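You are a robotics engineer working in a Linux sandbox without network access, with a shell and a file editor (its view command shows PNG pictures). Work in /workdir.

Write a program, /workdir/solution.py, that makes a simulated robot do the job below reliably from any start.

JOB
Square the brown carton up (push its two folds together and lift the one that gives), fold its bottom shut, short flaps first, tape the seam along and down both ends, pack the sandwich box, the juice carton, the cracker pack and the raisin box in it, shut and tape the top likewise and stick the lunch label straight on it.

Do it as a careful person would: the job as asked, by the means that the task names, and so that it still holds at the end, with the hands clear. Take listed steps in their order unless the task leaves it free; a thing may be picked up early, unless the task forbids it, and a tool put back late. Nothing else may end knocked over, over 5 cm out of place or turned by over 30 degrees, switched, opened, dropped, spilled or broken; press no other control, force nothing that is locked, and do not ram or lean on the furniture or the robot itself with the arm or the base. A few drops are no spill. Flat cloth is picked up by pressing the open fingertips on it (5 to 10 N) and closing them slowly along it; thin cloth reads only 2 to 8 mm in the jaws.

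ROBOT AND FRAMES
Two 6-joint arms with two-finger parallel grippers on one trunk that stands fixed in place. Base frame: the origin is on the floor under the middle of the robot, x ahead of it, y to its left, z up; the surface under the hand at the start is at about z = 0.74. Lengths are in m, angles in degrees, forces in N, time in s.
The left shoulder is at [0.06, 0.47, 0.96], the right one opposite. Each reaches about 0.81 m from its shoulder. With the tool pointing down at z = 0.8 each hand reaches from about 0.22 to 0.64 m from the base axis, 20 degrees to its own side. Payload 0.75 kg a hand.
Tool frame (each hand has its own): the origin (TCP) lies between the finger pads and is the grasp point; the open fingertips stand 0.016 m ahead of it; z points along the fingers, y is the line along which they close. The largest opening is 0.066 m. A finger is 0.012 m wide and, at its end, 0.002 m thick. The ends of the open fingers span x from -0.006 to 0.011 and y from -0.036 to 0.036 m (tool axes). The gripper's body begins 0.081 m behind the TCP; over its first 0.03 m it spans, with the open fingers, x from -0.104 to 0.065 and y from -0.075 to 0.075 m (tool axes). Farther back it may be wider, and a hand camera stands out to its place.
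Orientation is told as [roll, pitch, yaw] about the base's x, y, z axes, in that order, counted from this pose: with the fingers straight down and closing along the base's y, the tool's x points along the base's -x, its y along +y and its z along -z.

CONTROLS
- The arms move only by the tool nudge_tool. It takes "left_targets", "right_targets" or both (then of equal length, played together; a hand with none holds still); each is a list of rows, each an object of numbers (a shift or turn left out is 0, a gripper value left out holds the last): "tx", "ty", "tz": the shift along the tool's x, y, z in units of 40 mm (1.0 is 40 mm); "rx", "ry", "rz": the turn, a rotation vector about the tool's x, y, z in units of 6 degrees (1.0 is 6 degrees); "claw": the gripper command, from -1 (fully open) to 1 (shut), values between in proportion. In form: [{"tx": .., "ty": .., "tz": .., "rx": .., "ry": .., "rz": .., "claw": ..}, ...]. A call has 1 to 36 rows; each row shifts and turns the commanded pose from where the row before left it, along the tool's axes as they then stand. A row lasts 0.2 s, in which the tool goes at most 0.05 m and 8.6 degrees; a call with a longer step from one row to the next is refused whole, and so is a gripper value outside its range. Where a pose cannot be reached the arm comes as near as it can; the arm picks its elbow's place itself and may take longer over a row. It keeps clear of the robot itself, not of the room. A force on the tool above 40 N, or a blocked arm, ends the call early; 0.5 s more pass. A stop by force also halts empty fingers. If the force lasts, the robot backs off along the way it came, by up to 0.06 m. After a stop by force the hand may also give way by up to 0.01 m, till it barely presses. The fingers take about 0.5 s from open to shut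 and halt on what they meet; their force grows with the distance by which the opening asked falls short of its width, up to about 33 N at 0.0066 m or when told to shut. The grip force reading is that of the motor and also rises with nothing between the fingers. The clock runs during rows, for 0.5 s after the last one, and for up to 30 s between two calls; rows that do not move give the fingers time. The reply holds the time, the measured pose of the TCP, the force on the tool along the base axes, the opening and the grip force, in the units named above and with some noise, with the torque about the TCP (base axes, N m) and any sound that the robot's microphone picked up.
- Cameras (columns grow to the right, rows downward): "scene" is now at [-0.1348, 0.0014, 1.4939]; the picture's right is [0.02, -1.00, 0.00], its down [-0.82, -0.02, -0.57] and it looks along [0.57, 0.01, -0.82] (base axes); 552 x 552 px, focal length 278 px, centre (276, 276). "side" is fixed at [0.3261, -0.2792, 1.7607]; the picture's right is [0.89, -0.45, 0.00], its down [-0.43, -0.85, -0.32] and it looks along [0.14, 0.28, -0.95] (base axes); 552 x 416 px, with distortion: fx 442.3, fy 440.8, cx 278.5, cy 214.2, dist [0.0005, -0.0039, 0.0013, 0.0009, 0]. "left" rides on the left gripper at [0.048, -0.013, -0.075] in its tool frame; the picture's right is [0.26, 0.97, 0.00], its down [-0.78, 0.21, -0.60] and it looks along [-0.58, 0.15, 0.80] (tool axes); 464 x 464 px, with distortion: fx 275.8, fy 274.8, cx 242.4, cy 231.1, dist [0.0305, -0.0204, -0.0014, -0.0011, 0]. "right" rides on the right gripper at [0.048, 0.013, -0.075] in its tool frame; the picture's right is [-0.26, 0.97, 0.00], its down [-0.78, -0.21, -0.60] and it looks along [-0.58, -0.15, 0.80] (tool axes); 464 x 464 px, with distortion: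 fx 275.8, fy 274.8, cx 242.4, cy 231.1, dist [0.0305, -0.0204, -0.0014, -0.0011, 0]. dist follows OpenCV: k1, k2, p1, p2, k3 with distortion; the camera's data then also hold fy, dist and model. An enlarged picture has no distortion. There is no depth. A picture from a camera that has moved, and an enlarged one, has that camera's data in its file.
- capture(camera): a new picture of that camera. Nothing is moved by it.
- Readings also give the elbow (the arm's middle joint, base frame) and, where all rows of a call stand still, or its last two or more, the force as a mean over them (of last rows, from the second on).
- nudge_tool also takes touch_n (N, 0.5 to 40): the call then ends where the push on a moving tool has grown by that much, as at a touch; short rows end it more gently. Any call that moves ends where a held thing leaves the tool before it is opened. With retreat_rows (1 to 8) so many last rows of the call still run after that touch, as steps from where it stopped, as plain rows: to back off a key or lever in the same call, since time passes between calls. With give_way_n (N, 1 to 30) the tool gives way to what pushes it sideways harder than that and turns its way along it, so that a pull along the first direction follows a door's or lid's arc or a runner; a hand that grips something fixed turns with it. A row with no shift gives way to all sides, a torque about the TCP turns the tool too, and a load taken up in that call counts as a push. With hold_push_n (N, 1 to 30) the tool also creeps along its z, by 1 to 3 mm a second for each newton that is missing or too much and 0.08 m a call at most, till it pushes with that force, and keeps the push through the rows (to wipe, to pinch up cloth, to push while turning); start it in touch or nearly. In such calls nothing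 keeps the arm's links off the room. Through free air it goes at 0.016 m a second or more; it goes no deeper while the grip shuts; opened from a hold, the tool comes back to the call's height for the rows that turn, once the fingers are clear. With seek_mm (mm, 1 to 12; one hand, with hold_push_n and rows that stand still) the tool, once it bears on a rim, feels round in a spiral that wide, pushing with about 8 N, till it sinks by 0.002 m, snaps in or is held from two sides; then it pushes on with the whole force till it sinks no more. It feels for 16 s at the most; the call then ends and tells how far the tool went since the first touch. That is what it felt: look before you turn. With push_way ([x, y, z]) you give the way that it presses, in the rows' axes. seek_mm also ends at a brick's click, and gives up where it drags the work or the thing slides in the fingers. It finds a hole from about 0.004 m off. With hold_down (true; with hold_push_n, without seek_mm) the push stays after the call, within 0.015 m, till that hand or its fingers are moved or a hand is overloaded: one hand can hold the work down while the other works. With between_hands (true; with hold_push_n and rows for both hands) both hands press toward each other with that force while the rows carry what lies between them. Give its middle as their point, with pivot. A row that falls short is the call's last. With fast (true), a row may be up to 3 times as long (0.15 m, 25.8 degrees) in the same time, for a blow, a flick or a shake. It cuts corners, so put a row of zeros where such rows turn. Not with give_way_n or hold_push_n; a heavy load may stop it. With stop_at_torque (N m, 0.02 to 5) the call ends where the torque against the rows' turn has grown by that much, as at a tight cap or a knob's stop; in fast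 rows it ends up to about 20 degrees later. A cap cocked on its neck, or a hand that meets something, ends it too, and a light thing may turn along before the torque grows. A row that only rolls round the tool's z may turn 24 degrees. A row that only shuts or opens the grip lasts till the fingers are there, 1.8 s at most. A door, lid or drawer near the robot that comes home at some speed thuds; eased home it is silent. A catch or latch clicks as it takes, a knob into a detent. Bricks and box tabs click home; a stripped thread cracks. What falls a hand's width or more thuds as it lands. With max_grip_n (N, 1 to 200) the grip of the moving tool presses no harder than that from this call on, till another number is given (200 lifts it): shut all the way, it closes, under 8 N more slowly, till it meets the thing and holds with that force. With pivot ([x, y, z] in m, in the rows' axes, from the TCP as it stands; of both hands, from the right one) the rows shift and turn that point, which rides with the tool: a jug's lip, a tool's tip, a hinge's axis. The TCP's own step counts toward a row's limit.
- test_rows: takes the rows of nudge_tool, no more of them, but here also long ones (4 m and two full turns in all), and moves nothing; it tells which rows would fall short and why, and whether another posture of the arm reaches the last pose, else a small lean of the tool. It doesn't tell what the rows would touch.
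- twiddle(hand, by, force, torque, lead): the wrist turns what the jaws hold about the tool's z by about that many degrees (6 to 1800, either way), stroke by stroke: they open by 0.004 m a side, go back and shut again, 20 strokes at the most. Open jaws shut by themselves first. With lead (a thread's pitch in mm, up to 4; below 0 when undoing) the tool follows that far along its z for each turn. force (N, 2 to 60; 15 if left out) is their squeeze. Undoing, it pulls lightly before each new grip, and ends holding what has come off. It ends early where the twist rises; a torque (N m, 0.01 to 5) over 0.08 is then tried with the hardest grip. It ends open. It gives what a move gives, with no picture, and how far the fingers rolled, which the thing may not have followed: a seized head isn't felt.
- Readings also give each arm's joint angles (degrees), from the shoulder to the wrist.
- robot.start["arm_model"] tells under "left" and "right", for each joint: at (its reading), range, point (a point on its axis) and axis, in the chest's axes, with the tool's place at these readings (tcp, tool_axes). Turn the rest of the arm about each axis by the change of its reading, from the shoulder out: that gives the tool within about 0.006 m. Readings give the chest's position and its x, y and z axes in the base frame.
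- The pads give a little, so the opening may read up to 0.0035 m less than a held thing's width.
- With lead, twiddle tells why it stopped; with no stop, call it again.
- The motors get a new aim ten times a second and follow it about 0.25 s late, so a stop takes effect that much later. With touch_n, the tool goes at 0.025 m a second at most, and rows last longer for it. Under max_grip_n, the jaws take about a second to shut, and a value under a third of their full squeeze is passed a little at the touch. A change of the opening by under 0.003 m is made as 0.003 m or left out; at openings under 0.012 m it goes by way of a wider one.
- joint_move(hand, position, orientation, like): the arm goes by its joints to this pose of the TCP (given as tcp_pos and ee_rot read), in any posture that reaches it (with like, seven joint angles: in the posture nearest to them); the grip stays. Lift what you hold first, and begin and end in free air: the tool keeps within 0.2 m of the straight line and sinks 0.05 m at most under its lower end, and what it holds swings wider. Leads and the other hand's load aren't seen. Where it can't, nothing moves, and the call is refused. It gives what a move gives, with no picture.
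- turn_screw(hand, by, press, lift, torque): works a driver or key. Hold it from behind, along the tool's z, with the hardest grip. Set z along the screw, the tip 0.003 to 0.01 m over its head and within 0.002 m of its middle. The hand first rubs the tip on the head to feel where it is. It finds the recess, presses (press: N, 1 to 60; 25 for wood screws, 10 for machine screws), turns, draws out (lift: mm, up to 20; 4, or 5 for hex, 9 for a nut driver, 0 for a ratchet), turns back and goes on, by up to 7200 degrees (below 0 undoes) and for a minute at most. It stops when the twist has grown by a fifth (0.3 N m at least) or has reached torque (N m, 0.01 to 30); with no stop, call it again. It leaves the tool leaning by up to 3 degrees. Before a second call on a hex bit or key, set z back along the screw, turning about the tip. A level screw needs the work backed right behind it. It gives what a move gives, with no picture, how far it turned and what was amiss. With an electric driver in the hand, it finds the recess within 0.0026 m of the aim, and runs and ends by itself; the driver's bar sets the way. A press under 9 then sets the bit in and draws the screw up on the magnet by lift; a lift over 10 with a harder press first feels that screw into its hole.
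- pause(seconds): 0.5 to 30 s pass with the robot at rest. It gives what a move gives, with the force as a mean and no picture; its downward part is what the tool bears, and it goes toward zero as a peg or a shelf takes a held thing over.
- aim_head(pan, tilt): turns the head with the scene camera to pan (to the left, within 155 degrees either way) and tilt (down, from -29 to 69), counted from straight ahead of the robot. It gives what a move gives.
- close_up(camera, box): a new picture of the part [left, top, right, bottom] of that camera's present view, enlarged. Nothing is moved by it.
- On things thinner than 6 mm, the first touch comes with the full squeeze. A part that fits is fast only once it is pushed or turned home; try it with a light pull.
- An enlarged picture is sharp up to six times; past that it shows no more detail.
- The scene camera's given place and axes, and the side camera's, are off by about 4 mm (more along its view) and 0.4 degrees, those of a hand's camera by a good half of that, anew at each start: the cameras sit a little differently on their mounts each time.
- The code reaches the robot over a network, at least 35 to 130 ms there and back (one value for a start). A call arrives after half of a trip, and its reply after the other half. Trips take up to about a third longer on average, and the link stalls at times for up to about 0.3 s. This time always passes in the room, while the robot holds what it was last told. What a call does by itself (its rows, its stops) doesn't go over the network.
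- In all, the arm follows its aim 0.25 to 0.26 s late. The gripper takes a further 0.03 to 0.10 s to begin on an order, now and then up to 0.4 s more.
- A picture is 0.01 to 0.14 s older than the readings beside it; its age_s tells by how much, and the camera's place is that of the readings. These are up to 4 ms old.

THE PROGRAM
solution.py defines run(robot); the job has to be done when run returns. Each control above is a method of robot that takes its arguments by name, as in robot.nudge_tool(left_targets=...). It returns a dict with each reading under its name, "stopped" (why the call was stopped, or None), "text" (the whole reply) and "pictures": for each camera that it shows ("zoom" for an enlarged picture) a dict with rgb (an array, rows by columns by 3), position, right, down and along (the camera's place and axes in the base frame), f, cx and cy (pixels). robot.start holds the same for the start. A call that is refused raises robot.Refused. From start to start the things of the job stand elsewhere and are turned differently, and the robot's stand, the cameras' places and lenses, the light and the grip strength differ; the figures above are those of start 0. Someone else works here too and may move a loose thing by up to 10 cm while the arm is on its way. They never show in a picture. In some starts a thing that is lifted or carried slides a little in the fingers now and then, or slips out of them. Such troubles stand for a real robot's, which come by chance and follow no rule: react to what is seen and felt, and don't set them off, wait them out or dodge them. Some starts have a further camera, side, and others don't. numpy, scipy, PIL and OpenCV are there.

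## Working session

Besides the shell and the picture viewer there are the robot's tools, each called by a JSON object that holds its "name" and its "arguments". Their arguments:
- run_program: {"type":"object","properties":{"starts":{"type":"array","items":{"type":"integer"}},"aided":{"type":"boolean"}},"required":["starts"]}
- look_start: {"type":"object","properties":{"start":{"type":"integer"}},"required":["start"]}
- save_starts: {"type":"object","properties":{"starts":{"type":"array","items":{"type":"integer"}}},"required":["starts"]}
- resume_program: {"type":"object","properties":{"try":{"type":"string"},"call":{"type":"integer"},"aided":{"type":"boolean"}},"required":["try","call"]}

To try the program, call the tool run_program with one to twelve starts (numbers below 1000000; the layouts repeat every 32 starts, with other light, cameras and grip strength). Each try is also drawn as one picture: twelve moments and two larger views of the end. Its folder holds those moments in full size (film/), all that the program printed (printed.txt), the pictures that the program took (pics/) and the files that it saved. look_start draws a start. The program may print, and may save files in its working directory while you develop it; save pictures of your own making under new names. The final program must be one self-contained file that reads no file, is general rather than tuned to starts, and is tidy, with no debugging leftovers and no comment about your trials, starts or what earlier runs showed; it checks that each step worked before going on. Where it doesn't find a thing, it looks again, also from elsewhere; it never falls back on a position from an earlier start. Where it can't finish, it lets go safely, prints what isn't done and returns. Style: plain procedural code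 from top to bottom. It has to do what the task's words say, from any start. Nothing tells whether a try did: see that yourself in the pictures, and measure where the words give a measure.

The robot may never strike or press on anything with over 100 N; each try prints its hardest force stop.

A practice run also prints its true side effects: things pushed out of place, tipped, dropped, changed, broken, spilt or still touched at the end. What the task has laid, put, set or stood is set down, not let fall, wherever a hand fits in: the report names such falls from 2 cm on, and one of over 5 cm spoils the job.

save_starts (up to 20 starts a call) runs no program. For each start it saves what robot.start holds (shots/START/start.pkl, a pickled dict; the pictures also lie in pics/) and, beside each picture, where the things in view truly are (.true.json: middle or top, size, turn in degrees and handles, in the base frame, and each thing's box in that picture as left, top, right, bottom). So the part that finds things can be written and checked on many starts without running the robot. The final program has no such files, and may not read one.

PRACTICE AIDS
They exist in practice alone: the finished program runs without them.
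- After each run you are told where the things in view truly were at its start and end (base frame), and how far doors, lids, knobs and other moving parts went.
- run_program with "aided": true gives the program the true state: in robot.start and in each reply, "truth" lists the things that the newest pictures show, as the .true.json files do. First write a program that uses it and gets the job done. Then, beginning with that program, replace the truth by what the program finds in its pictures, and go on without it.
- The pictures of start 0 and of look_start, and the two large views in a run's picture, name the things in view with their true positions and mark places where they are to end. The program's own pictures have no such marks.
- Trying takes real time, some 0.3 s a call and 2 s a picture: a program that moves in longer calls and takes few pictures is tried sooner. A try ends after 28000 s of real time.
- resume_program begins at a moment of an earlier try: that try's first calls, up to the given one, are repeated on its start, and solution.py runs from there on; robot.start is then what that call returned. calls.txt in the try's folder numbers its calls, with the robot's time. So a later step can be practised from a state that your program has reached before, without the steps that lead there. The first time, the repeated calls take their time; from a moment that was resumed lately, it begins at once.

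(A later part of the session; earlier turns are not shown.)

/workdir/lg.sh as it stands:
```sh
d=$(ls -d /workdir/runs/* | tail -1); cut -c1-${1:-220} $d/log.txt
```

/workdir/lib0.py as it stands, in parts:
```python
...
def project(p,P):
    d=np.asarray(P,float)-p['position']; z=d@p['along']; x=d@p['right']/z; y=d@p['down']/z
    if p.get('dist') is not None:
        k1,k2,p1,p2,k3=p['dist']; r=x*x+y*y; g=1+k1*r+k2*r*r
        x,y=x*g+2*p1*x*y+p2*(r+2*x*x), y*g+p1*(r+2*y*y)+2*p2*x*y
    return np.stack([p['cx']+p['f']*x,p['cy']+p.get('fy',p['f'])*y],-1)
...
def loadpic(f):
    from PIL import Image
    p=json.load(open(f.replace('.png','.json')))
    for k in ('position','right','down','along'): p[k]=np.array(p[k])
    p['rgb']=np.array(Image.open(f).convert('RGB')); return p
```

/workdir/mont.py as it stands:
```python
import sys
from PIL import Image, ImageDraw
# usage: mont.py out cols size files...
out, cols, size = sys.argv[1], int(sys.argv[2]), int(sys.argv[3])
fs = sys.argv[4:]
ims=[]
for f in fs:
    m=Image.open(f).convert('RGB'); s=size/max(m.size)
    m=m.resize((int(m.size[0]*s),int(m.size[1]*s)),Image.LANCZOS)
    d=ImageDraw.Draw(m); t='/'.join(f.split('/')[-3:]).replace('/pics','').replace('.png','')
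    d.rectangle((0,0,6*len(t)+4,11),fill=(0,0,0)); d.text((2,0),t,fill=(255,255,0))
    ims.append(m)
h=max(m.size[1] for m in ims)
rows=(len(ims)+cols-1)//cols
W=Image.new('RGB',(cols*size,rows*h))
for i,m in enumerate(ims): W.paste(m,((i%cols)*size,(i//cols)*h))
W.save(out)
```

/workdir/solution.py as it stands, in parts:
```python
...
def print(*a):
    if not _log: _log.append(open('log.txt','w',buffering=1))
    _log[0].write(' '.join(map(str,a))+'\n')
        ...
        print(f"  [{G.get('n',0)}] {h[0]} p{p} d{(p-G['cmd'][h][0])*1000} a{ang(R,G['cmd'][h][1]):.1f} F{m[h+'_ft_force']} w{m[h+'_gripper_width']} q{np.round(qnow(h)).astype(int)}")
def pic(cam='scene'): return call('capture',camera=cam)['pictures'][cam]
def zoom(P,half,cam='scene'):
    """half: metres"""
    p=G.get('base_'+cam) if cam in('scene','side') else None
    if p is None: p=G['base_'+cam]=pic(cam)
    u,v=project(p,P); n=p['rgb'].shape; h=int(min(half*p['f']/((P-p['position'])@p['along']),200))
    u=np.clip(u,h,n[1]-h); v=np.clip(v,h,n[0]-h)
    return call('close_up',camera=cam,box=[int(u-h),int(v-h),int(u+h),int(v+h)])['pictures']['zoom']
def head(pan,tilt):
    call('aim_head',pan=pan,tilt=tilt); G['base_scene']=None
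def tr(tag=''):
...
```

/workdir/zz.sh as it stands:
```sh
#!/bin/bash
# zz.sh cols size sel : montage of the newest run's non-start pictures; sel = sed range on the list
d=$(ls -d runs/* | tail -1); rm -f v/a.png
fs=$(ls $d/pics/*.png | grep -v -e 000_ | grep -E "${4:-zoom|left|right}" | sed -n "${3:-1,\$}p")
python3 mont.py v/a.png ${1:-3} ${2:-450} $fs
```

```bash
cd /workdir; mkdir -p src; cat > src/00_base.py <<'E'
"""Square up, tape, pack, shut and label a lunch carton with two arms."""
import cv2
import numpy as np
from scipy.ndimage import map_coordinates
from scipy.spatial.transform import Rotation

X, Y, Z = np.eye(3)
TABLE = 0.74
HANDS = ("left", "right")
SIDE = {"left": -1, "right": 1}
S = {}  # what the program knows: readings, commands, calibration


class Trouble(Exception):
    """A step cannot be done."""


# ---------------------------------------------------------------- geometry

def sind(a):
    return np.sin(np.radians(a))


def cosd(a):
    return np.cos(np.radians(a))


def atand(y, x):
    return np.degrees(np.arctan2(y, x))


def wrap(a, period=360):
    return (a + period / 2) % period - period / 2


def norm(v):
    return float(np.linalg.norm(v))


def unit(v):
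    return np.asarray(v, float) / norm(v)


def vec(*v):
    return np.array(v, float)


def rx(a):
    c, s = cosd(a), sind(a)
    return np.array([[1, 0, 0], [0, c, -s], [0, s, c]])


def ry(a):
    c, s = cosd(a), sind(a)
    return np.array([[c, 0, s], [0, 1, 0], [-s, 0, c]])


def rz(a):
    c, s = cosd(a), sind(a)
    return np.array([[c, -s, 0], [s, c, 0], [0, 0, 1]])


def turn(rotvec):
    return Rotation.from_rotvec(rotvec, degrees=True).as_matrix()


def rotvec(R):
    return Rotation.from_matrix(R).as_rotvec(degrees=True)


def heading(azimuth, tilt=90):
    """A direction at this azimuth, tilted this far from straight down."""
    return vec(cosd(azimuth) * sind(tilt), sind(azimuth) * sind(tilt), -cosd(tilt))


def axes(z, x=None, y=None):
    """Tool axes with the fingers along z, and x or y as near as can be to the given one."""
    z = unit(z)
    if y is not None:
        x = np.cross(y, z)
    x = unit(x - z * np.dot(x, z))
    return np.column_stack([x, np.cross(z, x), z])


def tip_at(point, R):
    """The tool pose that has the fingertips at this point."""
    return point - 0.016 * R[:, 2], R


def blend(a, b, t):
    return a[0] + (b[0] - a[0]) * t, a[1] @ turn(rotvec(a[1].T @ b[1]) * t)


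def compose(a, b):
    return a[0] + a[1] @ b[0], a[1] @ b[1]


def inverse(a):
    return -a[1].T @ a[0], a[1].T


def shifted(pose, by):
    return pose[0] + by, pose[1]


# -------------------------------------------------------------- kinematics

DOWN = np.diag([-1.0, 1.0, -1.0])
Q_LOW = vec(-175, -104, 2, -175, -105, -175)
Q_HIGH = vec(175, 70, 178, 175, 126, 175)
UPPER_ARM = vec(0.05955, 0, 0.3)
FOREARM, HAND = 0.3, 0.1997
SAG = vec(0, 0.11, 0.09, 0.5, 0.2, 0.5)  # degrees per N m of the arm's own weight
FRICTION = vec(0.08, 0.66, 0.4, 0.14, 0.18, 0.12)  # degrees by which a moving joint trails


def shoulder(hand):
    return vec(0.06, -0.47 * SIDE[hand], 0.96)


def bearing(hand, point):
    d = point - shoulder(hand)
    return atand(d[1], d[0])


def links(hand, q):
    """The joints' axes and places, and the tool's pose."""
    s = SIDE[hand]
    waist = rz(s * q[0])
    upper = waist @ ry(q[1])
    fore = upper @ ry(q[2])
    fork = fore @ rz(s * q[3])
    R = fork @ ry(q[4]) @ rz(s * q[5])
    top = shoulder(hand)
    elbow = top + upper @ UPPER_ARM
    wrist = elbow + FOREARM * fore[:, 2]
    axis = np.array([s * Z, waist[:, 1], waist[:, 1], s * fore[:, 2], fork[:, 1], s * R[:, 2]])
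    return axis, np.array([top, top, elbow, wrist, wrist, wrist]), (wrist + HAND * R[:, 2], R)


def forward(hand, q):
    return links(hand, q)[2]


def postures(hand, pose, margin=0.0):
    """The sets of joint angles that reach this pose."""
    s = SIDE[hand]
    d = pose[0] - HAND * pose[1][:, 2] - shoulder(hand)
    upper = norm(UPPER_ARM)
    c = (d @ d - upper ** 2 - FOREARM ** 2) / (2 * upper * FOREARM)
    if abs(c) > 1:
        return []
    bend, crook, swing = np.degrees(np.arccos(c)), atand(UPPER_ARM[0], UPPER_ARM[2]), atand(d[1], d[0])
    lift = atand(np.hypot(d[0], d[1]), d[2]) - atand(FOREARM * sind(bend), upper + FOREARM * c) - crook
    M = (rz(swing) @ ry(lift + bend + crook)).T @ pose[1]
    pitch = np.degrees(np.arccos(np.clip(M[2, 2], -1, 1)))
    both = [vec(s * swing, lift, bend + crook, s * atand(f * M[1, 2], f * M[0, 2]), f * pitch,
                s * atand(f * M[2, 1], -f * M[2, 0])) for f in (1, -1)]
    return [q for q in both if np.all(q > Q_LOW + margin) and np.all(q < Q_HIGH - margin)]


def nearest_posture(hand, pose, like):
    found = postures(hand, pose)
    if not found:
        raise Trouble(f"the {hand} hand cannot reach {np.round(pose[0], 3)}")
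    return min(found, key=lambda q: np.abs(q - like).sum())


def droop(hand, q):
    """How far the joints give way under the arm's weight and its load."""
    axis, at, (p, R) = links(hand, q)
    top, elbow, wrist = at[1], at[2], at[3]
    masses = [(1, 0.8, top + 0.75 * (elbow - top)), (2, 1.11, elbow + 0.49 * (wrist - elbow)),
              (4, 0.53, wrist + 0.058 * R[:, 2]), (5, 0.59, wrist + R @ vec(-0.024, 0, 0.112))]
    torque = np.zeros(6)
    for last, mass, centre in masses:
        torque[:last + 1] += (np.cross(centre - at, -9.81 * mass * Z) * axis).sum(1)[:last + 1]
    mass, centre = S["load"][hand]
    return SAG * torque + GIVE * (np.cross(p + R @ centre - at, -9.81 * mass * Z) * axis).sum(1)


GIVE = vec(0.3, 0.2, 0.2, 1.5, 1.0, 1.5)  # degrees per N m from outside


# ------------------------------------------------------------------ motion

def call(name, **arguments):
    reply = getattr(S["robot"], name)(**arguments)
    if "left_tcp_pos" in reply:
        S["reading"] = reply
    return reply


def read_joints(hand):
    return np.delete(S["reading"][hand + "_joint angles"], 2)


def read_pose(hand):
    r = S["reading"]
    return np.array(r[hand + "_tcp_pos"]), Rotation.from_euler("xyz", r[hand + "_ee_rot"], degrees=True).as_matrix() @ DOWN


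def corrected(hand, q, pose, offset):
    """A pose as read, put right by the offsets of the joints."""
    return compose(compose(forward(hand, q + offset), inverse(forward(hand, q))), pose)


def pose_of(hand):
    """Where the tool truly is."""
    return corrected(hand, read_joints(hand), read_pose(hand), S["offset"][hand])


def aim_of(hand):
    """Where the tool was last meant to be."""
    return forward(hand, S["aim"][hand])


def width_of(hand):
    return S["reading"][hand + "_gripper_width"]


def force_on(hand):
    return np.array(S["reading"][hand + "_ft_force"])


def begin(robot):
    S.update(robot=robot, reading=robot.start, aim={}, sent={}, lean={}, load={}, offset={}, mount={}, trim={},
             head=np.zeros(6), view=None)
    for hand in HANDS:
        S["offset"][hand], S["mount"][hand], S["trim"][hand] = np.zeros(6), np.zeros(6), np.zeros(6)
        S["load"][hand] = (0.0, np.zeros(3))
        take_stock(hand, read_pose(hand))


def take_stock(hand, sent):
    """Start afresh from where the arm has come to rest."""
    S["aim"][hand] = read_joints(hand) + S["offset"][hand]
    S["sent"][hand], S["lean"][hand] = sent, np.zeros(6)


def command_for(hand, q):
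    """The joint command that brings the arm truly to q, against sag and friction."""
    S["lean"][hand] = np.clip(S["lean"][hand] + (q - S["aim"][hand]) / 0.15, -1, 1)
    S["aim"][hand] = q
    order = q - S["offset"][hand] - droop(hand, q) + FRICTION * S["lean"][hand] + S["trim"][hand]
    return np.clip(order, Q_LOW + 0.2, Q_HIGH - 0.2)


def swing(hand, pose, like=None):
    """Go through free air by the joints."""
    q = nearest_posture(hand, pose, S["aim"][hand] if like is None else like)
    order = command_for(hand, q)
    p, R = forward(hand, order)
    angles = Rotation.from_matrix(R @ DOWN).as_euler("xyz", degrees=True)
    reply = call("joint_move", hand=hand, position=p.tolist(), orientation=angles.tolist(),
                 like=np.insert(order, 2, 0).tolist())
    S["sent"][hand] = (p, R)
    if reply["stopped"]:
        take_stock(hand, read_pose(hand))
    return reply["stopped"]


def row_count(a, b, speed, spin):
    return int(np.ceil(max(norm(b[0] - a[0]) / speed, norm(rotvec(a[1].T @ b[1])) / spin) / 0.2 - 1e-6))


def move(left=None, right=None, speed=0.12, spin=32, rest=0, grip=None, **options):
    """Take one hand or both through these poses on straight lines; returns why it stopped early, if it did."""
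    ways = {h: [w] if isinstance(w, tuple) else list(w) for h, w in zip(HANDS, (left, right)) if w is not None}
    steps = {h: [] for h in ways}
    last = {h: aim_of(h) for h in ways}
    for goals in zip(*ways.values()):
        n = max([1] + [row_count(last[h], g, speed, spin) for h, g in zip(ways, goals)])
        for h, g in zip(ways, goals):
            steps[h] += [blend(last[h], g, (k + 1) / n) for k in range(n)]
            last[h] = g
    joints = {}
    for h in ways:
        joints[h] = [S["aim"][h]]
        for pose in steps[h] + [last[h]] * rest:
            joints[h].append(nearest_posture(h, pose, joints[h][-1]))
    return play({h: qs[1:] for h, qs in joints.items()}, grip or {}, options)


def play(joints, grip, options):
    orders = {h: [forward(h, command_for(h, q)) for q in qs] for h, qs in joints.items()}
    lines = {h: [S["sent"][h]] for h in orders}
    for goals in zip(*orders.values()):
        n = max([1] + [row_count(lines[h][-1], g, 0.24, 42) for h, g in zip(orders, goals)])
        for h, g in zip(orders, goals):
            lines[h] += [blend(lines[h][-1], g, (k + 1) / n) for k in range(n)]
    total = len(next(iter(lines.values()))) - 1
    for first in range(0, total, 36):
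        parts = {h: line[first:first + 37] for h, line in lines.items()}
        targets = {h + "_targets": [as_row(a, b, grip.get(h)) for a, b in zip(part, part[1:])] for h, part in parts.items()}
        stopped = call("nudge_tool", **targets, **options)["stopped"]
        for h, part in parts.items():
            S["sent"][h] = part[-1]
            if stopped:
                take_stock(h, place_on_line(part, read_pose(h)) if "row's line" in stopped else read_pose(h))
        if stopped:
            return stopped
    return None


def as_row(a, b, opening):
    step = np.r_[a[1].T @ (b[0] - a[0]) / 0.04, rotvec(a[1].T @ b[1]) / 6]
    row = dict(zip(("tx", "ty", "tz", "rx", "ry", "rz"), step.tolist()))
    if opening is not None:
        row["claw"] = float(np.clip(1 - 2 * opening / 0.066, -1, 1))
    return row


def place_on_line(line, pose):
    spots = [blend(a, b, t) for a, b in zip(line, line[1:]) for t in np.linspace(0, 1, 13)]
    return min(spots, key=lambda c: norm(c[0] - pose[0]) + 0.001 * norm(rotvec(c[1].T @ pose[1])))


def go(hand, way, grip=None, **options):
    return move(**{hand: way}, grip=None if grip is None else {hand: grip}, **options)


def step(hand, by, **options):
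    return go(hand, shifted(aim_of(hand), by), **options)


def jaws(hand, opening, rows=3, **options):
    """Open or shut the fingers to this width; returns the width they have come to."""
    call("nudge_tool", **{hand + "_targets": [as_row(S["sent"][hand], S["sent"][hand], opening)] * rows}, **options)
    return width_of(hand)
E
cat > src/10_vision.py <<'E'


# ----------------------------------------------------------------- cameras

CORNERS = np.array([[i, j, k] for i in (0, 1) for j in (0, 1) for k in (0, 1)], float)
LENS = vec(0.048, 0, -0.075)  # about where a hand's camera sits in its tool frame


def project(cam, points):
    d = np.asarray(points, float) - cam["position"]
    depth = np.maximum(d @ cam["along"], 0.01)
    x, y = d @ cam["right"] / depth, d @ cam["down"] / depth
    if cam.get("dist") is not None:
        k1, k2, p1, p2, _ = cam["dist"]
        r = np.minimum(x * x + y * y, 1.5)
        gain = 1 + k1 * r + k2 * r * r
        x, y = x * gain + 2 * p1 * x * y + p2 * (r + 2 * x * x), y * gain + p1 * (r + 2 * y * y) + 2 * p2 * x * y
    return np.stack([cam["cx"] + cam["f"] * x, cam["cy"] + cam.get("fy", cam["f"]) * y], -1)


def ray(cam, pixels):
    pixels = np.asarray(pixels, float)
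    x = x0 = (pixels[..., 0] - cam["cx"]) / cam["f"]
    y = y0 = (pixels[..., 1] - cam["cy"]) / cam.get("fy", cam["f"])
    if cam.get("dist") is not None:
        k1, k2, p1, p2, _ = cam["dist"]
        for _ in range(3):
            r = x * x + y * y
            gain = 1 + k1 * r + k2 * r * r
            x, y = (x0 - 2 * p1 * x * y - p2 * (r + 2 * x * x)) / gain, (y0 - p1 * (r + 2 * y * y) - 2 * p2 * x * y) / gain
    return np.multiply.outer(x, cam["right"]) + np.multiply.outer(y, cam["down"]) + cam["along"]


def on_level(cam, pixels, z):
    d = ray(cam, pixels)
    return cam["position"] + d * ((z - cam["position"][2]) / d[..., 2])[..., None]


def carried(cam, by):
    """The camera, moved by a rigid motion."""
    turned = {k: by[1] @ cam[k] for k in ("right", "down", "along")}
    return dict(cam, position=by[0] + by[1] @ cam["position"], **turned)


def remounted(cam, error):
    """The camera, shifted and turned in its own axes."""
    A = np.column_stack([cam["right"], cam["down"], cam["along"]])
    R = turn(A @ error[3:])
    return carried(cam, (cam["position"] - R @ cam["position"] + A @ error[:3], R))


def hand_camera(raw, offset, mount):
    hand, q = raw["hand"], raw["joints"]
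    return remounted(carried(raw, compose(forward(hand, q + offset), inverse(forward(hand, q)))), mount)


def raw_hand_picture(hand):
    picture = call("capture", camera=hand)["pictures"][hand]
    return dict(picture, hand=hand, joints=read_joints(hand))


def hand_picture(hand):
    return hand_camera(raw_hand_picture(hand), S["offset"][hand], S["mount"][hand])


def aim_head(pan, tilt):
    call("aim_head", pan=pan, tilt=tilt)
    S["view"] = call("capture", camera="scene")["pictures"]["scene"]


def raw_head_picture(point, radius):
    view = S["view"]
    half = int(np.clip(radius * view["f"] / ((point - view["position"]) @ view["along"]), 20, 270))
    u, v = np.clip(project(view, point), half, np.array(view["rgb"].shape[1::-1]) - half).astype(int).tolist()
    return call("close_up", camera="scene", box=[u - half, v - half, u + half, v + half])["pictures"]["zoom"]


def head_picture(point, radius):
    """An enlarged picture from the head of what lies round this point."""
    return remounted(raw_head_picture(point, radius), S["head"])


def shades(cam):
    """Per pixel: how far red outweighs blue, how far it outweighs green, and the brightness."""
    if "shades" not in cam:
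        f = cv2.GaussianBlur(cam["rgb"].astype(np.float32), (0, 0), 0.7)
        total = f.sum(2) + 12
        cam["shades"] = (f[..., 0] - f[..., 2]) / total, (f[..., 0] - f[..., 1]) / total, total / 3
    return cam["shades"]


def slab(origin, a, b, c):
    return origin + CORNERS @ np.array([a, b, c])


def cover(cam, solids):
    """The pixels that these convex solids take up."""
    mask = np.zeros(cam["rgb"].shape[:2], np.uint8)
    for solid in solids:
        hull = cv2.convexHull(np.clip(np.round((project(cam, solid) - 0.5) * 8), -3e4, 3e4).astype(np.int32))
        cv2.fillConvexPoly(mask, hull, 1, shift=3)
    return mask > 0


def grown(mask, by):
    kernel = cv2.getStructuringElement(cv2.MORPH_ELLIPSE, (2 * abs(by) + 1,) * 2)
    return (cv2.dilate if by > 0 else cv2.erode)(mask.astype(np.uint8), kernel) > 0


def outline(cam, solids, spacing=5):
    """Points on the outline of the solids: a function that gives them in space, their pixels and their normals."""
    height, width = cam["rgb"].shape[:2]
    sides, owner, share, normals = [], [], [], []
    for k, corners in enumerate(project(cam, solids)):
        hull = cv2.convexHull(corners.astype(np.float32), returnPoints=False).ravel()
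        a = corners[hull]
        d = np.roll(a, -1, 0) - a
        length = np.linalg.norm(d, axis=1) + 1e-9
        n = np.c_[d[:, 1], -d[:, 0]] / length[:, None]
        n *= np.sign(((a - corners.mean(0)) * n).sum(1))[:, None]
        sides.append((n, (a * n).sum(1)))
        for i, count in enumerate((np.minimum(length, 600) / spacing).astype(int)):
            owner += [(k, hull[i], hull[(i + 1) % len(hull)])] * count
            share += [(j + 0.5) / count for j in range(count)]
            normals += [n[i]] * count
    owner, share, normals = np.array(owner, int).reshape(-1, 3), np.array(share)[:, None], np.array(normals).reshape(-1, 2)

    def in_space(s):
        return s[owner[:, 0], owner[:, 1]] * (1 - share) + s[owner[:, 0], owner[:, 2]] * share

    pixels = project(cam, in_space(solids))
    keep = (pixels.min(1) > 3) & (pixels[:, 0] < width - 3) & (pixels[:, 1] < height - 3)
    for k, (n, reach) in enumerate(sides):
        keep &= (((pixels + 0.4 * normals) @ n.T - reach).max(1) > 0) | (owner[:, 0] == k)
    owner, share = owner[keep], share[keep]
    return in_space, pixels[keep], normals[keep]


def edge_offsets(inside, usable, pixels, normals, reach):
    """How far along each normal `inside` turns negative, and whether it does so within reach."""
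    s = np.arange(-reach - 3, reach + 3.01, 0.5)
    at = pixels[:, None] + normals[:, None] * s[None, :, None] - 0.5
    at = [at[..., 1], at[..., 0]]
    v = map_coordinates(inside, at, order=1, mode="nearest")
    ok = map_coordinates(usable.astype(np.float32), at, order=1) > 0.9
    here, there = v[:, 6:-7], v[:, 7:-6]
    edge = (here > 0) & (there <= 0) & (v[:, :-13] > 0) & (v[:, 13:] < 0) & ok[:, :-13] & ok[:, 13:] & ok[:, 6:-7]
    offset = s[6:-7] + 0.5 * here / np.maximum(here - there, 1e-6)
    best = np.arange(len(v)), np.where(edge, np.abs(offset), 1e3).argmin(1)
    return offset[best], edge[best]


def fit_outlines(views, start, spread, reaches, mean=None):
    """Adjust numbers till model outlines lie on the edges seen.

    A view is (model, inside, usable, numbers): model(x) gives a camera and solids and depends on x[numbers].
    Returns the numbers and, per view, the share and the count of outline points that found their edge.
    """
    x, spread = np.array(start, float), np.array(spread, float)
    mean = x.copy() if mean is None else mean
    for reach in reaches:
        blocks = []
        for model, inside, usable, numbers in views:
            in_space, pixels, normals = outline(*model(x))
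            offset, found = edge_offsets(inside, usable, pixels, normals, reach)
            slopes = np.zeros((len(pixels), len(x)))
            for i in numbers:
                cam, solids = model(x + np.eye(len(x))[i] * spread[i] / 100)
                slopes[:, i] = ((project(cam, in_space(solids)) - pixels) * normals).sum(1) * 100
            blocks.append((slopes[found], offset[found], usable[pixels[:, 1].astype(int), pixels[:, 0].astype(int)].sum()))
        J, r, d = np.vstack([b[0] for b in blocks]), np.concatenate([b[1] for b in blocks]), np.zeros(len(x))
        for _ in range(8):
            w = 1 / (1 + ((r - J @ d) / max(0.8, reach / 6)) ** 2) ** 2 / 9
            d = np.linalg.solve(J.T @ (J * w[:, None]) + np.eye(len(x)), J.T @ (w * r) - (x - mean) / spread)
        x += d * spread
    hits = np.array([(np.abs(offset - slopes @ d) < 1.8).sum() for slopes, offset, _ in blocks])
    return x, hits / np.maximum([b[2] for b in blocks], 1), hits


def card_colour(cam, solids):
    """`inside` and `usable` for brown card, from the colours on and round the solids."""
    warm, red, light = shades(cam)
    body = cover(cam, solids)
    on = body & (light > 0.45 * np.percentile(light, 85))
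    if on.sum() < 50:
        return np.full(warm.shape, -1, np.float32), np.zeros(warm.shape, bool)
    level = np.median(light[on])
    around = grown(body, 30) & ~body & (light > 0.9 * level)
    plain = np.percentile(warm[around], 30) if around.any() else 0.03
    card = max(np.median(warm[on]), plain + 0.05)
    return warm - (card + plain) / 2, (light > 0.4 * level) & (red < np.median(red[on]) + 0.09)


def plan_view(cam, centre, half, z, scale):
    """The picture redrawn from above for things at height z, and the place of each of its pixels."""
    dy, dx = np.meshgrid(np.arange(half[1], -half[1], -scale), np.arange(half[0], -half[0], -scale))
    places = np.dstack([centre[0] + dx, centre[1] + dy, np.full_like(dx, z)])
    at = (project(cam, places) - 0.5).astype(np.float32)
    return {"rgb": cv2.remap(cam["rgb"], at[..., 0], at[..., 1], cv2.INTER_LINEAR)}, places


def blobs(mask, least):
    count, labels, stats, _ = cv2.connectedComponentsWithStats(mask.astype(np.uint8), connectivity=4)
    order = sorted(range(1, count), key=lambda k: -stats[k, cv2.CC_STAT_AREA])
    return [labels == k for k in order if stats[k, cv2.CC_STAT_AREA] >= least]


def bounding_box(points):
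    """Middle, long side, short side and the long side's direction of the least rectangle round these places."""
    (x, y), (a, b), angle = cv2.minAreaRect((points[:, :2] * 1000).astype(np.float32))
    return vec(x, y, 0) / 1000, max(a, b) / 1000, min(a, b) / 1000, angle if a >= b else angle + 90
E
cat > src/20_flat.py <<'E'


# ------------------------------------------- the flat carton and calibration

LONG, SHORT, HIGH, FLAP, CARD = 0.21, 0.15, 0.101, 0.077, 0.004
PARKED = {h: (vec(0.22, -0.42 * SIDE[h], 1.1), DOWN) for h in HANDS}
UPRIGHT = vec(0, 0, 90, 0, 90, 0)  # a posture with the forearm unrolled


def flat_solids(x, y, yaw):
    """The flat carton round its middle; yaw is the direction from its left fold to its right one."""
    short, long, solids = vec(SHORT, 0, 0.0052), vec(LONG, 0, 0), []
    for start, along, half in ((vec(-0.18, 0, 0), long, 0.1275), (vec(0.03, 0, 0), short, 0.1235),
                               (vec(-0.18, 0, CARD), short, 0.1235), (vec(-0.03, 0, 0.0092), long, 0.1275)):
        solids.append(slab(start - HIGH / 2 * Y, along, HIGH * Y, CARD * Z))
        solids.append(slab(start + 0.003 * X - half * Y, along - 0.006 * X, 2 * half * Y, CARD * Z))
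    return np.array(solids) @ rz(yaw).T + vec(x, y, TABLE)


def rough_flat_carton(cam):
    """The flat carton as the largest even brown rectangle on the table."""
    plan, places = plan_view(cam, vec(0.42, -0.03), (0.32, 0.42), TABLE + 0.01, 0.003)
    warm, red, light = shades(plan)
    bright = light > 0.75 * np.percentile(light, 90)
    table = np.percentile(warm[bright], 25)
    best = None
    for step_up in (0.04, 0.07, 0.1):
        brown = (warm > table + step_up) & (red < 0.72 * warm + 0.02) & (light > 0.5 * np.percentile(light, 90))
        brown = grown(grown(grown(brown, 2), -14), 12)
        for blob in blobs(brown, 3000)[:2]:
            middle, a, b, angle = bounding_box(places[blob])
            miss = abs(a - 0.357) + abs(b - 0.252)
            if best is None or miss < best[0]:
                best = miss, vec(middle[0], middle[1], wrap(angle + 90, 180) - 90)
    return best[1] if best and best[0] < 0.14 else None


def find_flat_carton():
    for _ in range(3):
        raw = raw_head_picture(vec(0.42, -0.03, TABLE), 0.36)
        cam = remounted(raw, S["head"])
        guess = rough_flat_carton(cam)
        if guess is not None:
            view = (lambda x: (cam, flat_solids(*x)), *card_colour(cam, flat_solids(*guess)), range(3))
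            x, share, _ = fit_outlines([view], guess, (0.03, 0.03, 10), (30, 20, 10, 5, 3))
            if share[0] > 0.3:
                return x, raw
        park(*HANDS)
    raise Trouble("the flat carton is not to be seen")


def park(*hands):
    for hand in hands:
        swing(hand, PARKED[hand], UPRIGHT)


def calibration_poses(hand, middle):
    """Well-spread postures of the wrist from which the hand's camera has the whole carton in view."""
    s = SIDE[hand]
    sight = vec(-0.44, -0.19 * s, 0.88)
    options = []
    for azimuth in range(-180, 180, 30):
        for tilt in (15, 35, 50):
            way = heading(bearing(hand, middle) + azimuth, tilt)
            for roll in range(0, 360, 45):
                R = axes(way, x=Z + 0.01 * X) @ rz(roll) @ axes(sight, x=X).T
                pose = (middle - 0.4 * way - R @ LENS, R)
                if 0.2 < pose[0][0] < 0.5 and pose[0][2] > 0.92 and s * pose[0][1] < 0.1 and R[2, 2] < 0.1:
                    options += [(q, pose) for q in postures(hand, pose, 8) if abs(q[3]) < 100 and abs(q[4]) > 20 and q[2] > 40]
    chosen = []
    for wish in ((0, 80, 0), (70, 60, 90), (40, -45, 60), (-20, 60, 140), (-70, 50, -30), (0, 45, -120)):
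        chosen.append(min(options, key=lambda o: norm((o[0][3:] - wish) * (1, 1.3, 0.6))))
    return chosen


def calibrate():
    """Find the offsets of the joints and of the cameras by looking at the flat carton with all of them."""
    park(*HANDS)
    aim_head(0, 50)
    flat, raw = find_flat_carton()
    shots = {}
    for hand in HANDS + HANDS:
        if hand in shots:
            continue
        pictures = []
        for q, pose in calibration_poses(hand, vec(flat[0], flat[1], TABLE)):
            swing(hand, pose, q)
            call("pause", seconds=0.5)
            pictures.append(raw_hand_picture(hand))
        park(hand)
        before, (flat, raw) = flat, find_flat_carton()
        if norm((flat - before) * (1, 1, 0.003)) < 0.004:
            shots[hand] = (flat, raw, pictures)
    if len(shots) < 2:
        raise Trouble("the carton does not lie still")
    solve_calibration(shots)


def solve_calibration(shots):
    spread = np.r_[[0.004] * 3, [0.4] * 3, np.tile(np.r_[0.02, 0.02, 3, 1, 0.5, 0.5, 3, 1.5, 3, [0.0023] * 3, [0.25] * 3], 2)]
    start, views = np.zeros(36), []
    for k, (hand, (flat, raw, pictures)) in zip((6, 21), shots.items()):
        start[k:k + 3] = flat
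        solids = flat_solids(*flat)
        views.append((lambda x, k=k, raw=raw: (remounted(raw, x[:6]), flat_solids(*x[k:k + 3])),
                      *card_colour(raw, solids), [*range(6), *range(k, k + 3)]))
        for p in pictures:
            views.append((lambda x, k=k, p=p: (hand_camera(p, x[k + 3:k + 9], x[k + 9:k + 15]), flat_solids(*x[k:k + 3])),
                          *card_colour(p, solids), range(k, k + 15)))
    x, share, _ = fit_outlines(views, start, spread, (40, 30, 18, 10, 5, 3, 3))
    if np.median(share) < 0.5:
        raise Trouble("the cameras do not agree about the carton")
    S["head"] = x[:6]
    for k, hand in zip((6, 21), shots):
        S["offset"][hand], S["mount"][hand] = x[k + 3:k + 9], x[k + 9:k + 15]
        S["aim"][hand] = S["aim"][hand] + S["offset"][hand]
    note("calibrated", x[:6], x[6:21], x[21:], share)
E
cat > dev.py <<'E'


# ---- development helpers
import pickle, json, time, traceback, warnings
warnings.filterwarnings('ignore')
np.set_printoptions(precision=4, suppress=True, linewidth=200)
_log=[]; TR={}
def note(*a):
    if not _log: _log.append(open('log.txt','w',buffering=1))
    _log[0].write(f"[{S.get('n',0)}] "+' '.join(map(str,a))+'\n')
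_call=call
def call(name,**k):
    S['n']=S.get('n',0)+1
    r=_call(name,**k); _truth(r)
    if r.get('stopped'): note('STOP',r['stopped'][:130] if 'as much as was asked' not in r['stopped'] else 'touch')
    for line in r.get('text','').split('\n'):
        if 'sound' in line or 'heard' in line or 'microphone' in line: note(line[:150])
    if name in('nudge_tool','pause','joint_move'): S.setdefault('rec',[]).append((S['n'],dict(S['sent']),{k:v for k,v in r.items() if k not in('text','pictures','truth')}))
    return r
def _truth(r):
    t=r.get('truth')
    if t:
        for x in (t['things'] if isinstance(t,dict) else t): TR[x['name'].replace('brown carton ','')]=dict(x,n=S.get('n',0))
def st(*hs):
    for h in hs or HANDS:
        p,R=pose_of(h); a=aim_of(h)
        note(f" {h[0]} p{p.round(3)} d{((p-a[0])*1000).round(1)} a{norm(rotvec(R.T@a[1])):.1f} F{force_on(h)} w{width_of(h)} q{np.round(read_joints(h)).astype(int)}")
def tr(tag=''):
    c=TR.get('brown carton',{}); n=max(x['n'] for x in TR.values())
    s=' '.join(f"{''.join(w[0] for w in k.split())}={t['now']:.0f}" for k,t in sorted(TR.items()) if 'now' in t and t['n']>=n-1)
    note(f"{tag} c{c.get('centre')} y{c.get('yaw')} t{c.get('tilt')} {s}")
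def look(P,half=0.25,tag='',full=True):
    if full: call('capture',camera='scene')
    c=head_picture(np.array(P,float),half)
    if TR: tr(tag)
    return c
def save(name,**x):
    S.update(x); pickle.dump(({k:v for k,v in S.items() if k not in('robot','rec')},TR),open('/workdir/ck/'+name+'.pkl','wb')); note('CK',name)
def load(robot,name):
    s,t=pickle.load(open('/workdir/ck/'+name+'.pkl','rb')); S.update(s); TR.update(t); S['robot']=robot
def run(robot):
    try: main(robot)
    except Exception: note(traceback.format_exc()[-900:])
    pickle.dump(S.get('rec'),open('rec.pkl','wb'))
E
mkdir -p ck; cat > mk.sh <<'E'
#!/bin/bash
cd /workdir; cat src/[0-8]*.py dev.py ${1:-exp.py} > solution.py; python3 -m py_compile solution.py
E
chmod +x mk.sh
cat > exp.py <<'E'
def main(robot):
    begin(robot); _truth(robot.start)
    calibrate()
    flat,_=find_flat_carton()
    c=TR['brown carton']; note(flat, np.array(c['centre'])+0.075*heading(c['yaw']), c['yaw'])
    save('cal13',flat=flat)
    M=vec(flat[0],flat[1],TABLE); u=heading(flat[2])
    def poses(M,yaw,z):
        u=heading(yaw); out=[]
        for h,d in (('left',-0.12),('right',0.12)):
            P=M+d*u+z*Z; out.append(tip_at(P,axes(heading(bearing(h,P),12),y=-u)))
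        return out
    for h,p in zip(HANDS,poses(M,flat[2],0.1)): swing(h,p,UPRIGHT)
    move(*poses(M,flat[2],0.03)); st()
    move(*poses(M,flat[2],0.0),speed=0.04); st()
    goal=vec(0.40,0.02,TABLE)
    move(*poses(goal,-90,0.0),speed=0.05); st()
    move(*poses(goal,-90,0.1)); st()
    park(*HANDS)
    flat,_=find_flat_carton(); note(flat)
    M=vec(flat[0],flat[1],TABLE); u=heading(flat[2])
    A=M-0.18*u; B=M+0.03*u; F=M+0.18*u
    RL=axes(heading(flat[2],30),x=-u); RR=axes(-Z,x=u)
    swing('left',tip_at(A-0.02*u+0.12*Z,RL)); swing('right',tip_at(F+0.02*u+0.15*Z,RR))
    move(tip_at(A-0.02*u+0.02*Z,RL),tip_at(F+0.02*u+0.02*Z,RR)); st()
    step('left',-0.04*Z,touch_n=5); st('left')
    step('right',-0.04*Z,touch_n=5); st('right')
    move(shifted(aim_of('left'),0.018*u),shifted(aim_of('right'),-0.025*u),speed=0.03); st()
    look(M+0.05*Z,0.28)
    p0=aim_of('right')[0]
    def arc(a): return (p0+0.15*((cosd(a)-1)*u+sind(a)*Z),RR)
    for a0,a1 in ((0,10),(10,30),(30,60),(60,85)):
        go('right',[arc(a) for a in np.linspace(a0,a1,6)[1:]],speed=0.05); st()
        look(M+0.05*Z,0.28,a1)
    save('a')
    step('right',0.1*u+0.02*Z,speed=0.05)
    look(M+0.05*Z,0.28,'free')
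    call('pause',seconds=5)
    look(M+0.05*Z,0.28,'free')
E
./mk.sh; python3 - <<'E'
exec(open('/workdir/solution.py').read())
import time
for h in HANDS:
  for M in (vec(0.3,-0.15,.74),vec(0.52,0.07,.74)):
    t=time.time(); print(h,[tuple(q[3:].round().astype(int).tolist()) for q,p in calibration_poses(h,M)],round(time.time()-t,2))
from lib0 import loadpic
for s in range(16):
    p=loadpic(f'/workdir/shots/{s}/pics/000_scene.png'); g=rough_flat_carton(p)
    c=[t for f in ('scene','left','right','side') for t in json.load(open(f'/workdir/shots/{s}/pics/000_{f}.true.json'))['things'] if t['name']=='brown carton'][0]
    print(s,None if g is None else (g-np.r_[(c['centre']+0.075*heading(c['yaw']))[:2],c['yaw']]).round(3),end='; ')
E
```

```text
left [(13, 78, -6), (74, 59, 102), (25, -52, 167), (11, 54, 116), (-61, 43, -68), (-13, 42, -108)] 0.02
left [(-12, 88, 9), (72, 63, 35), (52, -34, 74), (-24, 50, 131), (-59, 43, -12), (-13, 39, -108)] 0.03
right [(12, 97, -1), (58, 63, 93), (27, 42, 110), (-12, 58, 151), (-44, 72, -101), (-3, 45, -126)] 0.03
right [(13, 84, -4), (59, 42, 36), (48, -26, 72), (10, 63, 118), (-56, 42, -21), (-12, 46, -108)] 0.02
0 [-0.002  0.003  0.805]; 1 [-0.009 -0.003  0.949]; 2 [ 0.009 -0.     2.405]; 3 [-0.007 -0.004  0.125]; 4 [-0.015  0.    -0.409]; 5 [ 0.011 -0.001  2.166]; 6 [-0.004 -0.007  0.905]; 7 [-0.002  0.002  0.199]; 8 [-0.001  0.005  0.646]; 9 [-0.01   0.002  0.053]; 10 [ 0.002 -0.004  0.592]; 11 [ 0.002 -0.007  2.459]; 12 [ 0.002 -0.007  2.   ]; 13 [-0.014 -0.006 -0.249]; 14 [-0.001  0.001  0.629]; 15 [-0.008  0.     0.236]; 
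```

{"name": "run_program", "arguments": {"starts": [13], "aided": true}}

```text
start 13: the program ran to its end; ended at 94 s after 81 calls; force stops 0; side effects: lunch carton left is still touched; picture: runs/008_start13/film.png
truly, at the start (base frame, m): brown carton middle [0.434, 0.088, 0.742], turned -79.0 degrees; sandwich box middle [0.519, 0.501, 0.764], turned 3.0 degrees; brown carton inside top [0.391, 0.079, 0.818], turned -79.0 degrees; juice carton middle [0.524, 0.423, 0.763], turned 3.0 degrees; cracker pack middle [0.527, 0.35, 0.758], turned 3.0 degrees; raisin box middle [0.531, 0.28, 0.755], turned 3.0 degrees; lunch label middle [0.506, -0.289, 0.815], turned -84.0 degrees; brown carton back bottom flap middle [0.375, -0.076, 0.751], turned to 0.0 degrees (shut 90.0, open 0.0); brown carton back wall middle [0.462, -0.06, 0.751], turned to 178.0 degrees (shut 90.0, open 0.0); brown carton front bottom flap middle [0.347, 0.071, 0.742], turned to 0.0 degrees (shut 90.0, open 0.0); brown carton left bottom flap middle [0.345, 0.102, 0.748], turned to 0.0 degrees (shut 90.0, open 0.0); brown carton left wall middle [0.429, 0.117, 0.748], turned to 2.0 degrees (shut 90.0, open 0.0); brown carton back top flap middle [0.549, -0.043, 0.751], turned to 0.0 degrees (shut 90.0, open 0.0); brown carton front top flap middle [0.522, 0.104, 0.742], turned to 0.0 degrees (shut 90.0, open 0.0); brown carton left top flap middle [0.512, 0.133, 0.748], turned to 0.0 degrees (shut 90.0, open 0.0); lunch tray middle [0.525, 0.393, 0.745], turned 3.0 degrees
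truly, at the end (base frame, m): brown carton middle [0.408, 0.107, 0.742], turned -91.0 degrees; sandwich box middle [0.519, 0.501, 0.764], turned 3.0 degrees; brown carton inside top [0.364, 0.108, 0.818], turned -91.0 degrees; juice carton middle [0.524, 0.423, 0.763], turned 3.0 degrees; cracker pack middle [0.527, 0.35, 0.758], turned 3.0 degrees; raisin box middle [0.531, 0.28, 0.755], turned 3.0 degrees; lunch label middle [0.506, -0.289, 0.815], turned -84.0 degrees; brown carton left wall middle [0.409, 0.137, 0.748], turned to 2.0 degrees (shut 90.0, open 0.0); brown carton left bottom flap middle [0.324, 0.138, 0.748], turned to 0.0 degrees (shut 90.0, open 0.0); brown carton left top flap middle [0.494, 0.136, 0.748], turned to 0.0 degrees (shut 90.0, open 0.0); brown carton front bottom flap middle [0.319, 0.108, 0.742], turned to 0.1 degrees (shut 90.0, open 0.0); brown carton front top flap middle [0.497, 0.106, 0.742], turned to 0.2 degrees (shut 90.0, open 0.0); brown carton right wall middle [0.405, -0.073, 0.744], turned to 2.0 degrees (shut 90.0, open 0.0); brown carton back wall middle [0.406, -0.043, 0.751], turned to 178.0 degrees (shut 90.0, open 0.0); brown carton right top flap middle [0.49, -0.074, 0.744], turned to 0.0 degrees (shut 90.0, open 0.0); brown carton right bottom flap middle [0.321, -0.072, 0.744], turned to 0.0 degrees (shut 90.0, open 0.0)
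truly, parts that move: brown carton back bottom flap turns from 90 (shut) to 0 (open) degrees: 0 at the start, 0 to 0 on the way, 0 at the end; brown carton back wall turns from 90 (shut) to 0 (open) degrees: 178 at the start, 178 to 178 on the way, 178 at the end; brown carton front bottom flap turns from 90 (shut) to 0 (open) degrees: 0 at the start, 0 to 0.1 on the way, 0.1 at the end; brown carton left bottom flap turns from 90 (shut) to 0 (open) degrees: 0 at the start, 0 to 0 on the way, 0 at the end; brown carton left wall turns from 90 (shut) to 0 (open) degrees: 2 at the start, 2 to 2 on the way, 2 at the end; brown carton back top flap turns from 90 (shut) to 0 (open) degrees: 0 at the start, 0 to 0 on the way, 0 at the end; brown carton front top flap turns from 90 (shut) to 0 (open) degrees: 0 at the start, 0 to 0.2 on the way, 0.2 at the end; brown carton left top flap turns from 90 (shut) to 0 (open) degrees: 0 at the start, 0 to 0 on the way, 0 at the end
```

```bash
cd /workdir; ./lg.sh 420; ./zz.sh 3 450 6,11 zoom
```

```text
[45] calibrated [ 0.0006 -0.0029 -0.0012  0.5265  0.0811  0.0041] [  0.4482   0.0083 -79.9379  -0.8375  -0.2355  -0.2553   4.1099  -0.5727  -1.2658  -0.0015   0.0004  -0.0026  -0.0514   0.0056   0.0343] [  0.4483   0.0084 -79.698   -0.2998   0.304   -0.0321  -1.5669   1.9155  -2.303   -0.0015   0.0001  -0.0009   0.0559  -0.0635  -0.0485] [0.681  0.9484 0.9699 0.8718 0.9104 0.9493 0.9638 0.6986 0.8986 0.8889 0.907  0.
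[46] [  0.4482   0.0083 -79.8281] [0.4483 0.0144 0.742 ] -79.0
[46] CK cal13
[49]  l p[0.425 0.129 0.787] d[0.9 0.7 1.2] a0.3 F[ 1.8 -2.3  3.2] w0.066 q[44 36 93 -4 40 54]
[49]  r p[ 0.467 -0.11   0.787] d[0.4 2.2 1.2] a0.4 F[1.1 1.5 3.7] w0.066 q[42 42 80  2 44 33]
[50]  l p[0.427 0.129 0.771] d[ 2.8  0.7 15. ] a0.9 F[-11.5   9.7  31.2] w0.066 q[44 38 94 -5 37 55]
[50]  r p[ 0.47  -0.11   0.771] d[ 3.3  1.9 15.6] a1.2 F[-8.1 -7.6 21.9] w0.066 q[42 44 80  2 41 33]
[51]  l p[0.41  0.139 0.771] d[12.7 -3.5 15.8] a2.6 F[ 9.4 -6.7  6.4] w0.0657 q[ 44  34 100  -4  32  44]
[51]  r p[ 0.417 -0.105  0.774] d[19.6 -2.9 18.6] a3.0 F[10.4  4.5 10.3] w0.066 q[46 37 93  1 33 48]
[52]  l p[0.396 0.143 0.855] d[-2.   1.1 -0.6] a0.6 F[-0.3  0.7 -5.1] w0.066 q[45 24 99 -4 46 44]
[52]  r p[ 0.396 -0.103  0.853] d[-1.3 -0.9 -2.4] a0.3 F[ 0.1 -0.2 -5.7] w0.066 q[48 28 91  2 47 49]
[55] [  0.4058   0.0174 -90.6432]
[58]  l p[0.407 0.226 0.775] d[-1.   0.5  1.6] a0.2 F[0.8 0.7 3.6] w0.066 q[  23   30  114   48   36 -110]
[58]  r p[ 0.403 -0.182  0.78 ] d[-0.9  1.   3.8] a0.2 F[2.1 2.2 3.4] w0.066 q[ 40  34  96   2  48 -47]
[59] STOP touch
[59]  l p[0.405 0.227 0.761] d[0.7 0.  0.4] a0.1 F[ 5.3 -3.4 -6.3] w0.066 q[  23   32  114   49   36 -112]
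[60] STOP touch
[60]  r p[ 0.403 -0.181  0.755] d[-0.5  0.2 -0.1] a0.1 F[ 1.2  1.7 -1. ] w0.066 q[ 40  37  96   2  44 -47]
[61]  l p[0.401 0.213 0.764] d[-3.6  3.6  2.9] a0.7 F[-5.4  3.5  2.4] w0.066 q[  26   32  113   48   36 -108]
[61]  r p[ 0.407 -0.156  0.764] d[3.2 0.4 9.2] a0.8 F[-6.7 -7.4  3.5] w0.066 q[ 43  39  91   1  48 -44]
[63]  c[0.408, 0.107, 0.742] y-91.0 t0 btf=0 bw=178 fbf=0 lbf=0 ltf=0 lw=2 rbf=0 rtf=0 rw=2
[64]  l p[0.401 0.212 0.764] d[-3.2  3.5  3. ] a0.7 F[-4.2  3.   2.5] w0.066 q[  26   32  113   48   36 -108]
[64]  r p[ 0.405 -0.153  0.788] d[1.4 1.1 7.1] a0.7 F[-0.2 -1.4 -5.7] w0.066 q[ 43  36  90   1  51 -44]
[66] 10 c[0.408, 0.107, 0.742] y-91.0 t0 btf=0 bw=178 fbf=0 lbf=0 ltf=0 lw=2 rbf=0 rtf=0 rw=2
[67]  l p[0.401 0.212 0.764] d[-2.9  3.2  3.2] a0.6 F[-3.   1.8  1.7] w0.066 q[  26   32  113   48   36 -108]
[67]  r p[ 0.405 -0.135  0.837] d[1.7 0.9 6.7] a0.6 F[ 1.2 -0.2 -6. ] w0.066 q[ 45  33  85   1  60 -42]
[69] 30 c[0.408, 0.107, 0.742] y-91.0 t0 bw=178 fbf=0 ftf=0 lbf=0 ltf=0 lw=2 rbf=0 rtf=0 rw=2
[70]  l p[0.402 0.212 0.764] d[-2.6  3.   3.2] a0.5 F[-3.3  1.4  2.6] w0.066 q[  26   32  113   48   36 -108]
[70]  r p[ 0.404 -0.08   0.897] d[-0.2  1.7 11.7] a1.0 F[-8.2 -9.6 -1.7] w0.066 q[ 49  36  67   1  74 -38]
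[72] 60 c[0.408, 0.107, 0.742] y-91.0 t0 bbf=0 bw=178 fbf=0 ftf=0 lbf=0 ltf=0 lw=2 rbf=0 rw=2
[73]  l p[0.402 0.212 0.764] d[-2.1  2.8  3.1] a0.5 F[-2.2  1.2  1.6] w0.066 q[  26   32  113   48   36 -108]
[73]  r p[ 0.406 -0.018  0.916] d[ 0.8  1.4 11.2] a1.1 F[-11.1 -16.   -3.7] w0.066 q[ 53  49  40   1  88 -34]
[75] 85 c[0.408, 0.107, 0.742] y-91.0 t0 bbf=0 btf=0 bw=178 fbf=0 ftf=0 lbf=0 ltf=0 lw=2 rw=2
[75] CK a
[78] free c[0.408, 0.107, 0.742] y-91.0 t0 bw=178 fbf=0 ftf=0 lbf=0 ltf=0 lw=2 rbf=0 rtf=0 rw=2
[81] free c[0.408, 0.107, 0.742] y-91.0 t0 bw=178 fbf=0 ftf=0 lbf=0 ltf=0 lw=2 rbf=0 rtf=0 rw=2
```

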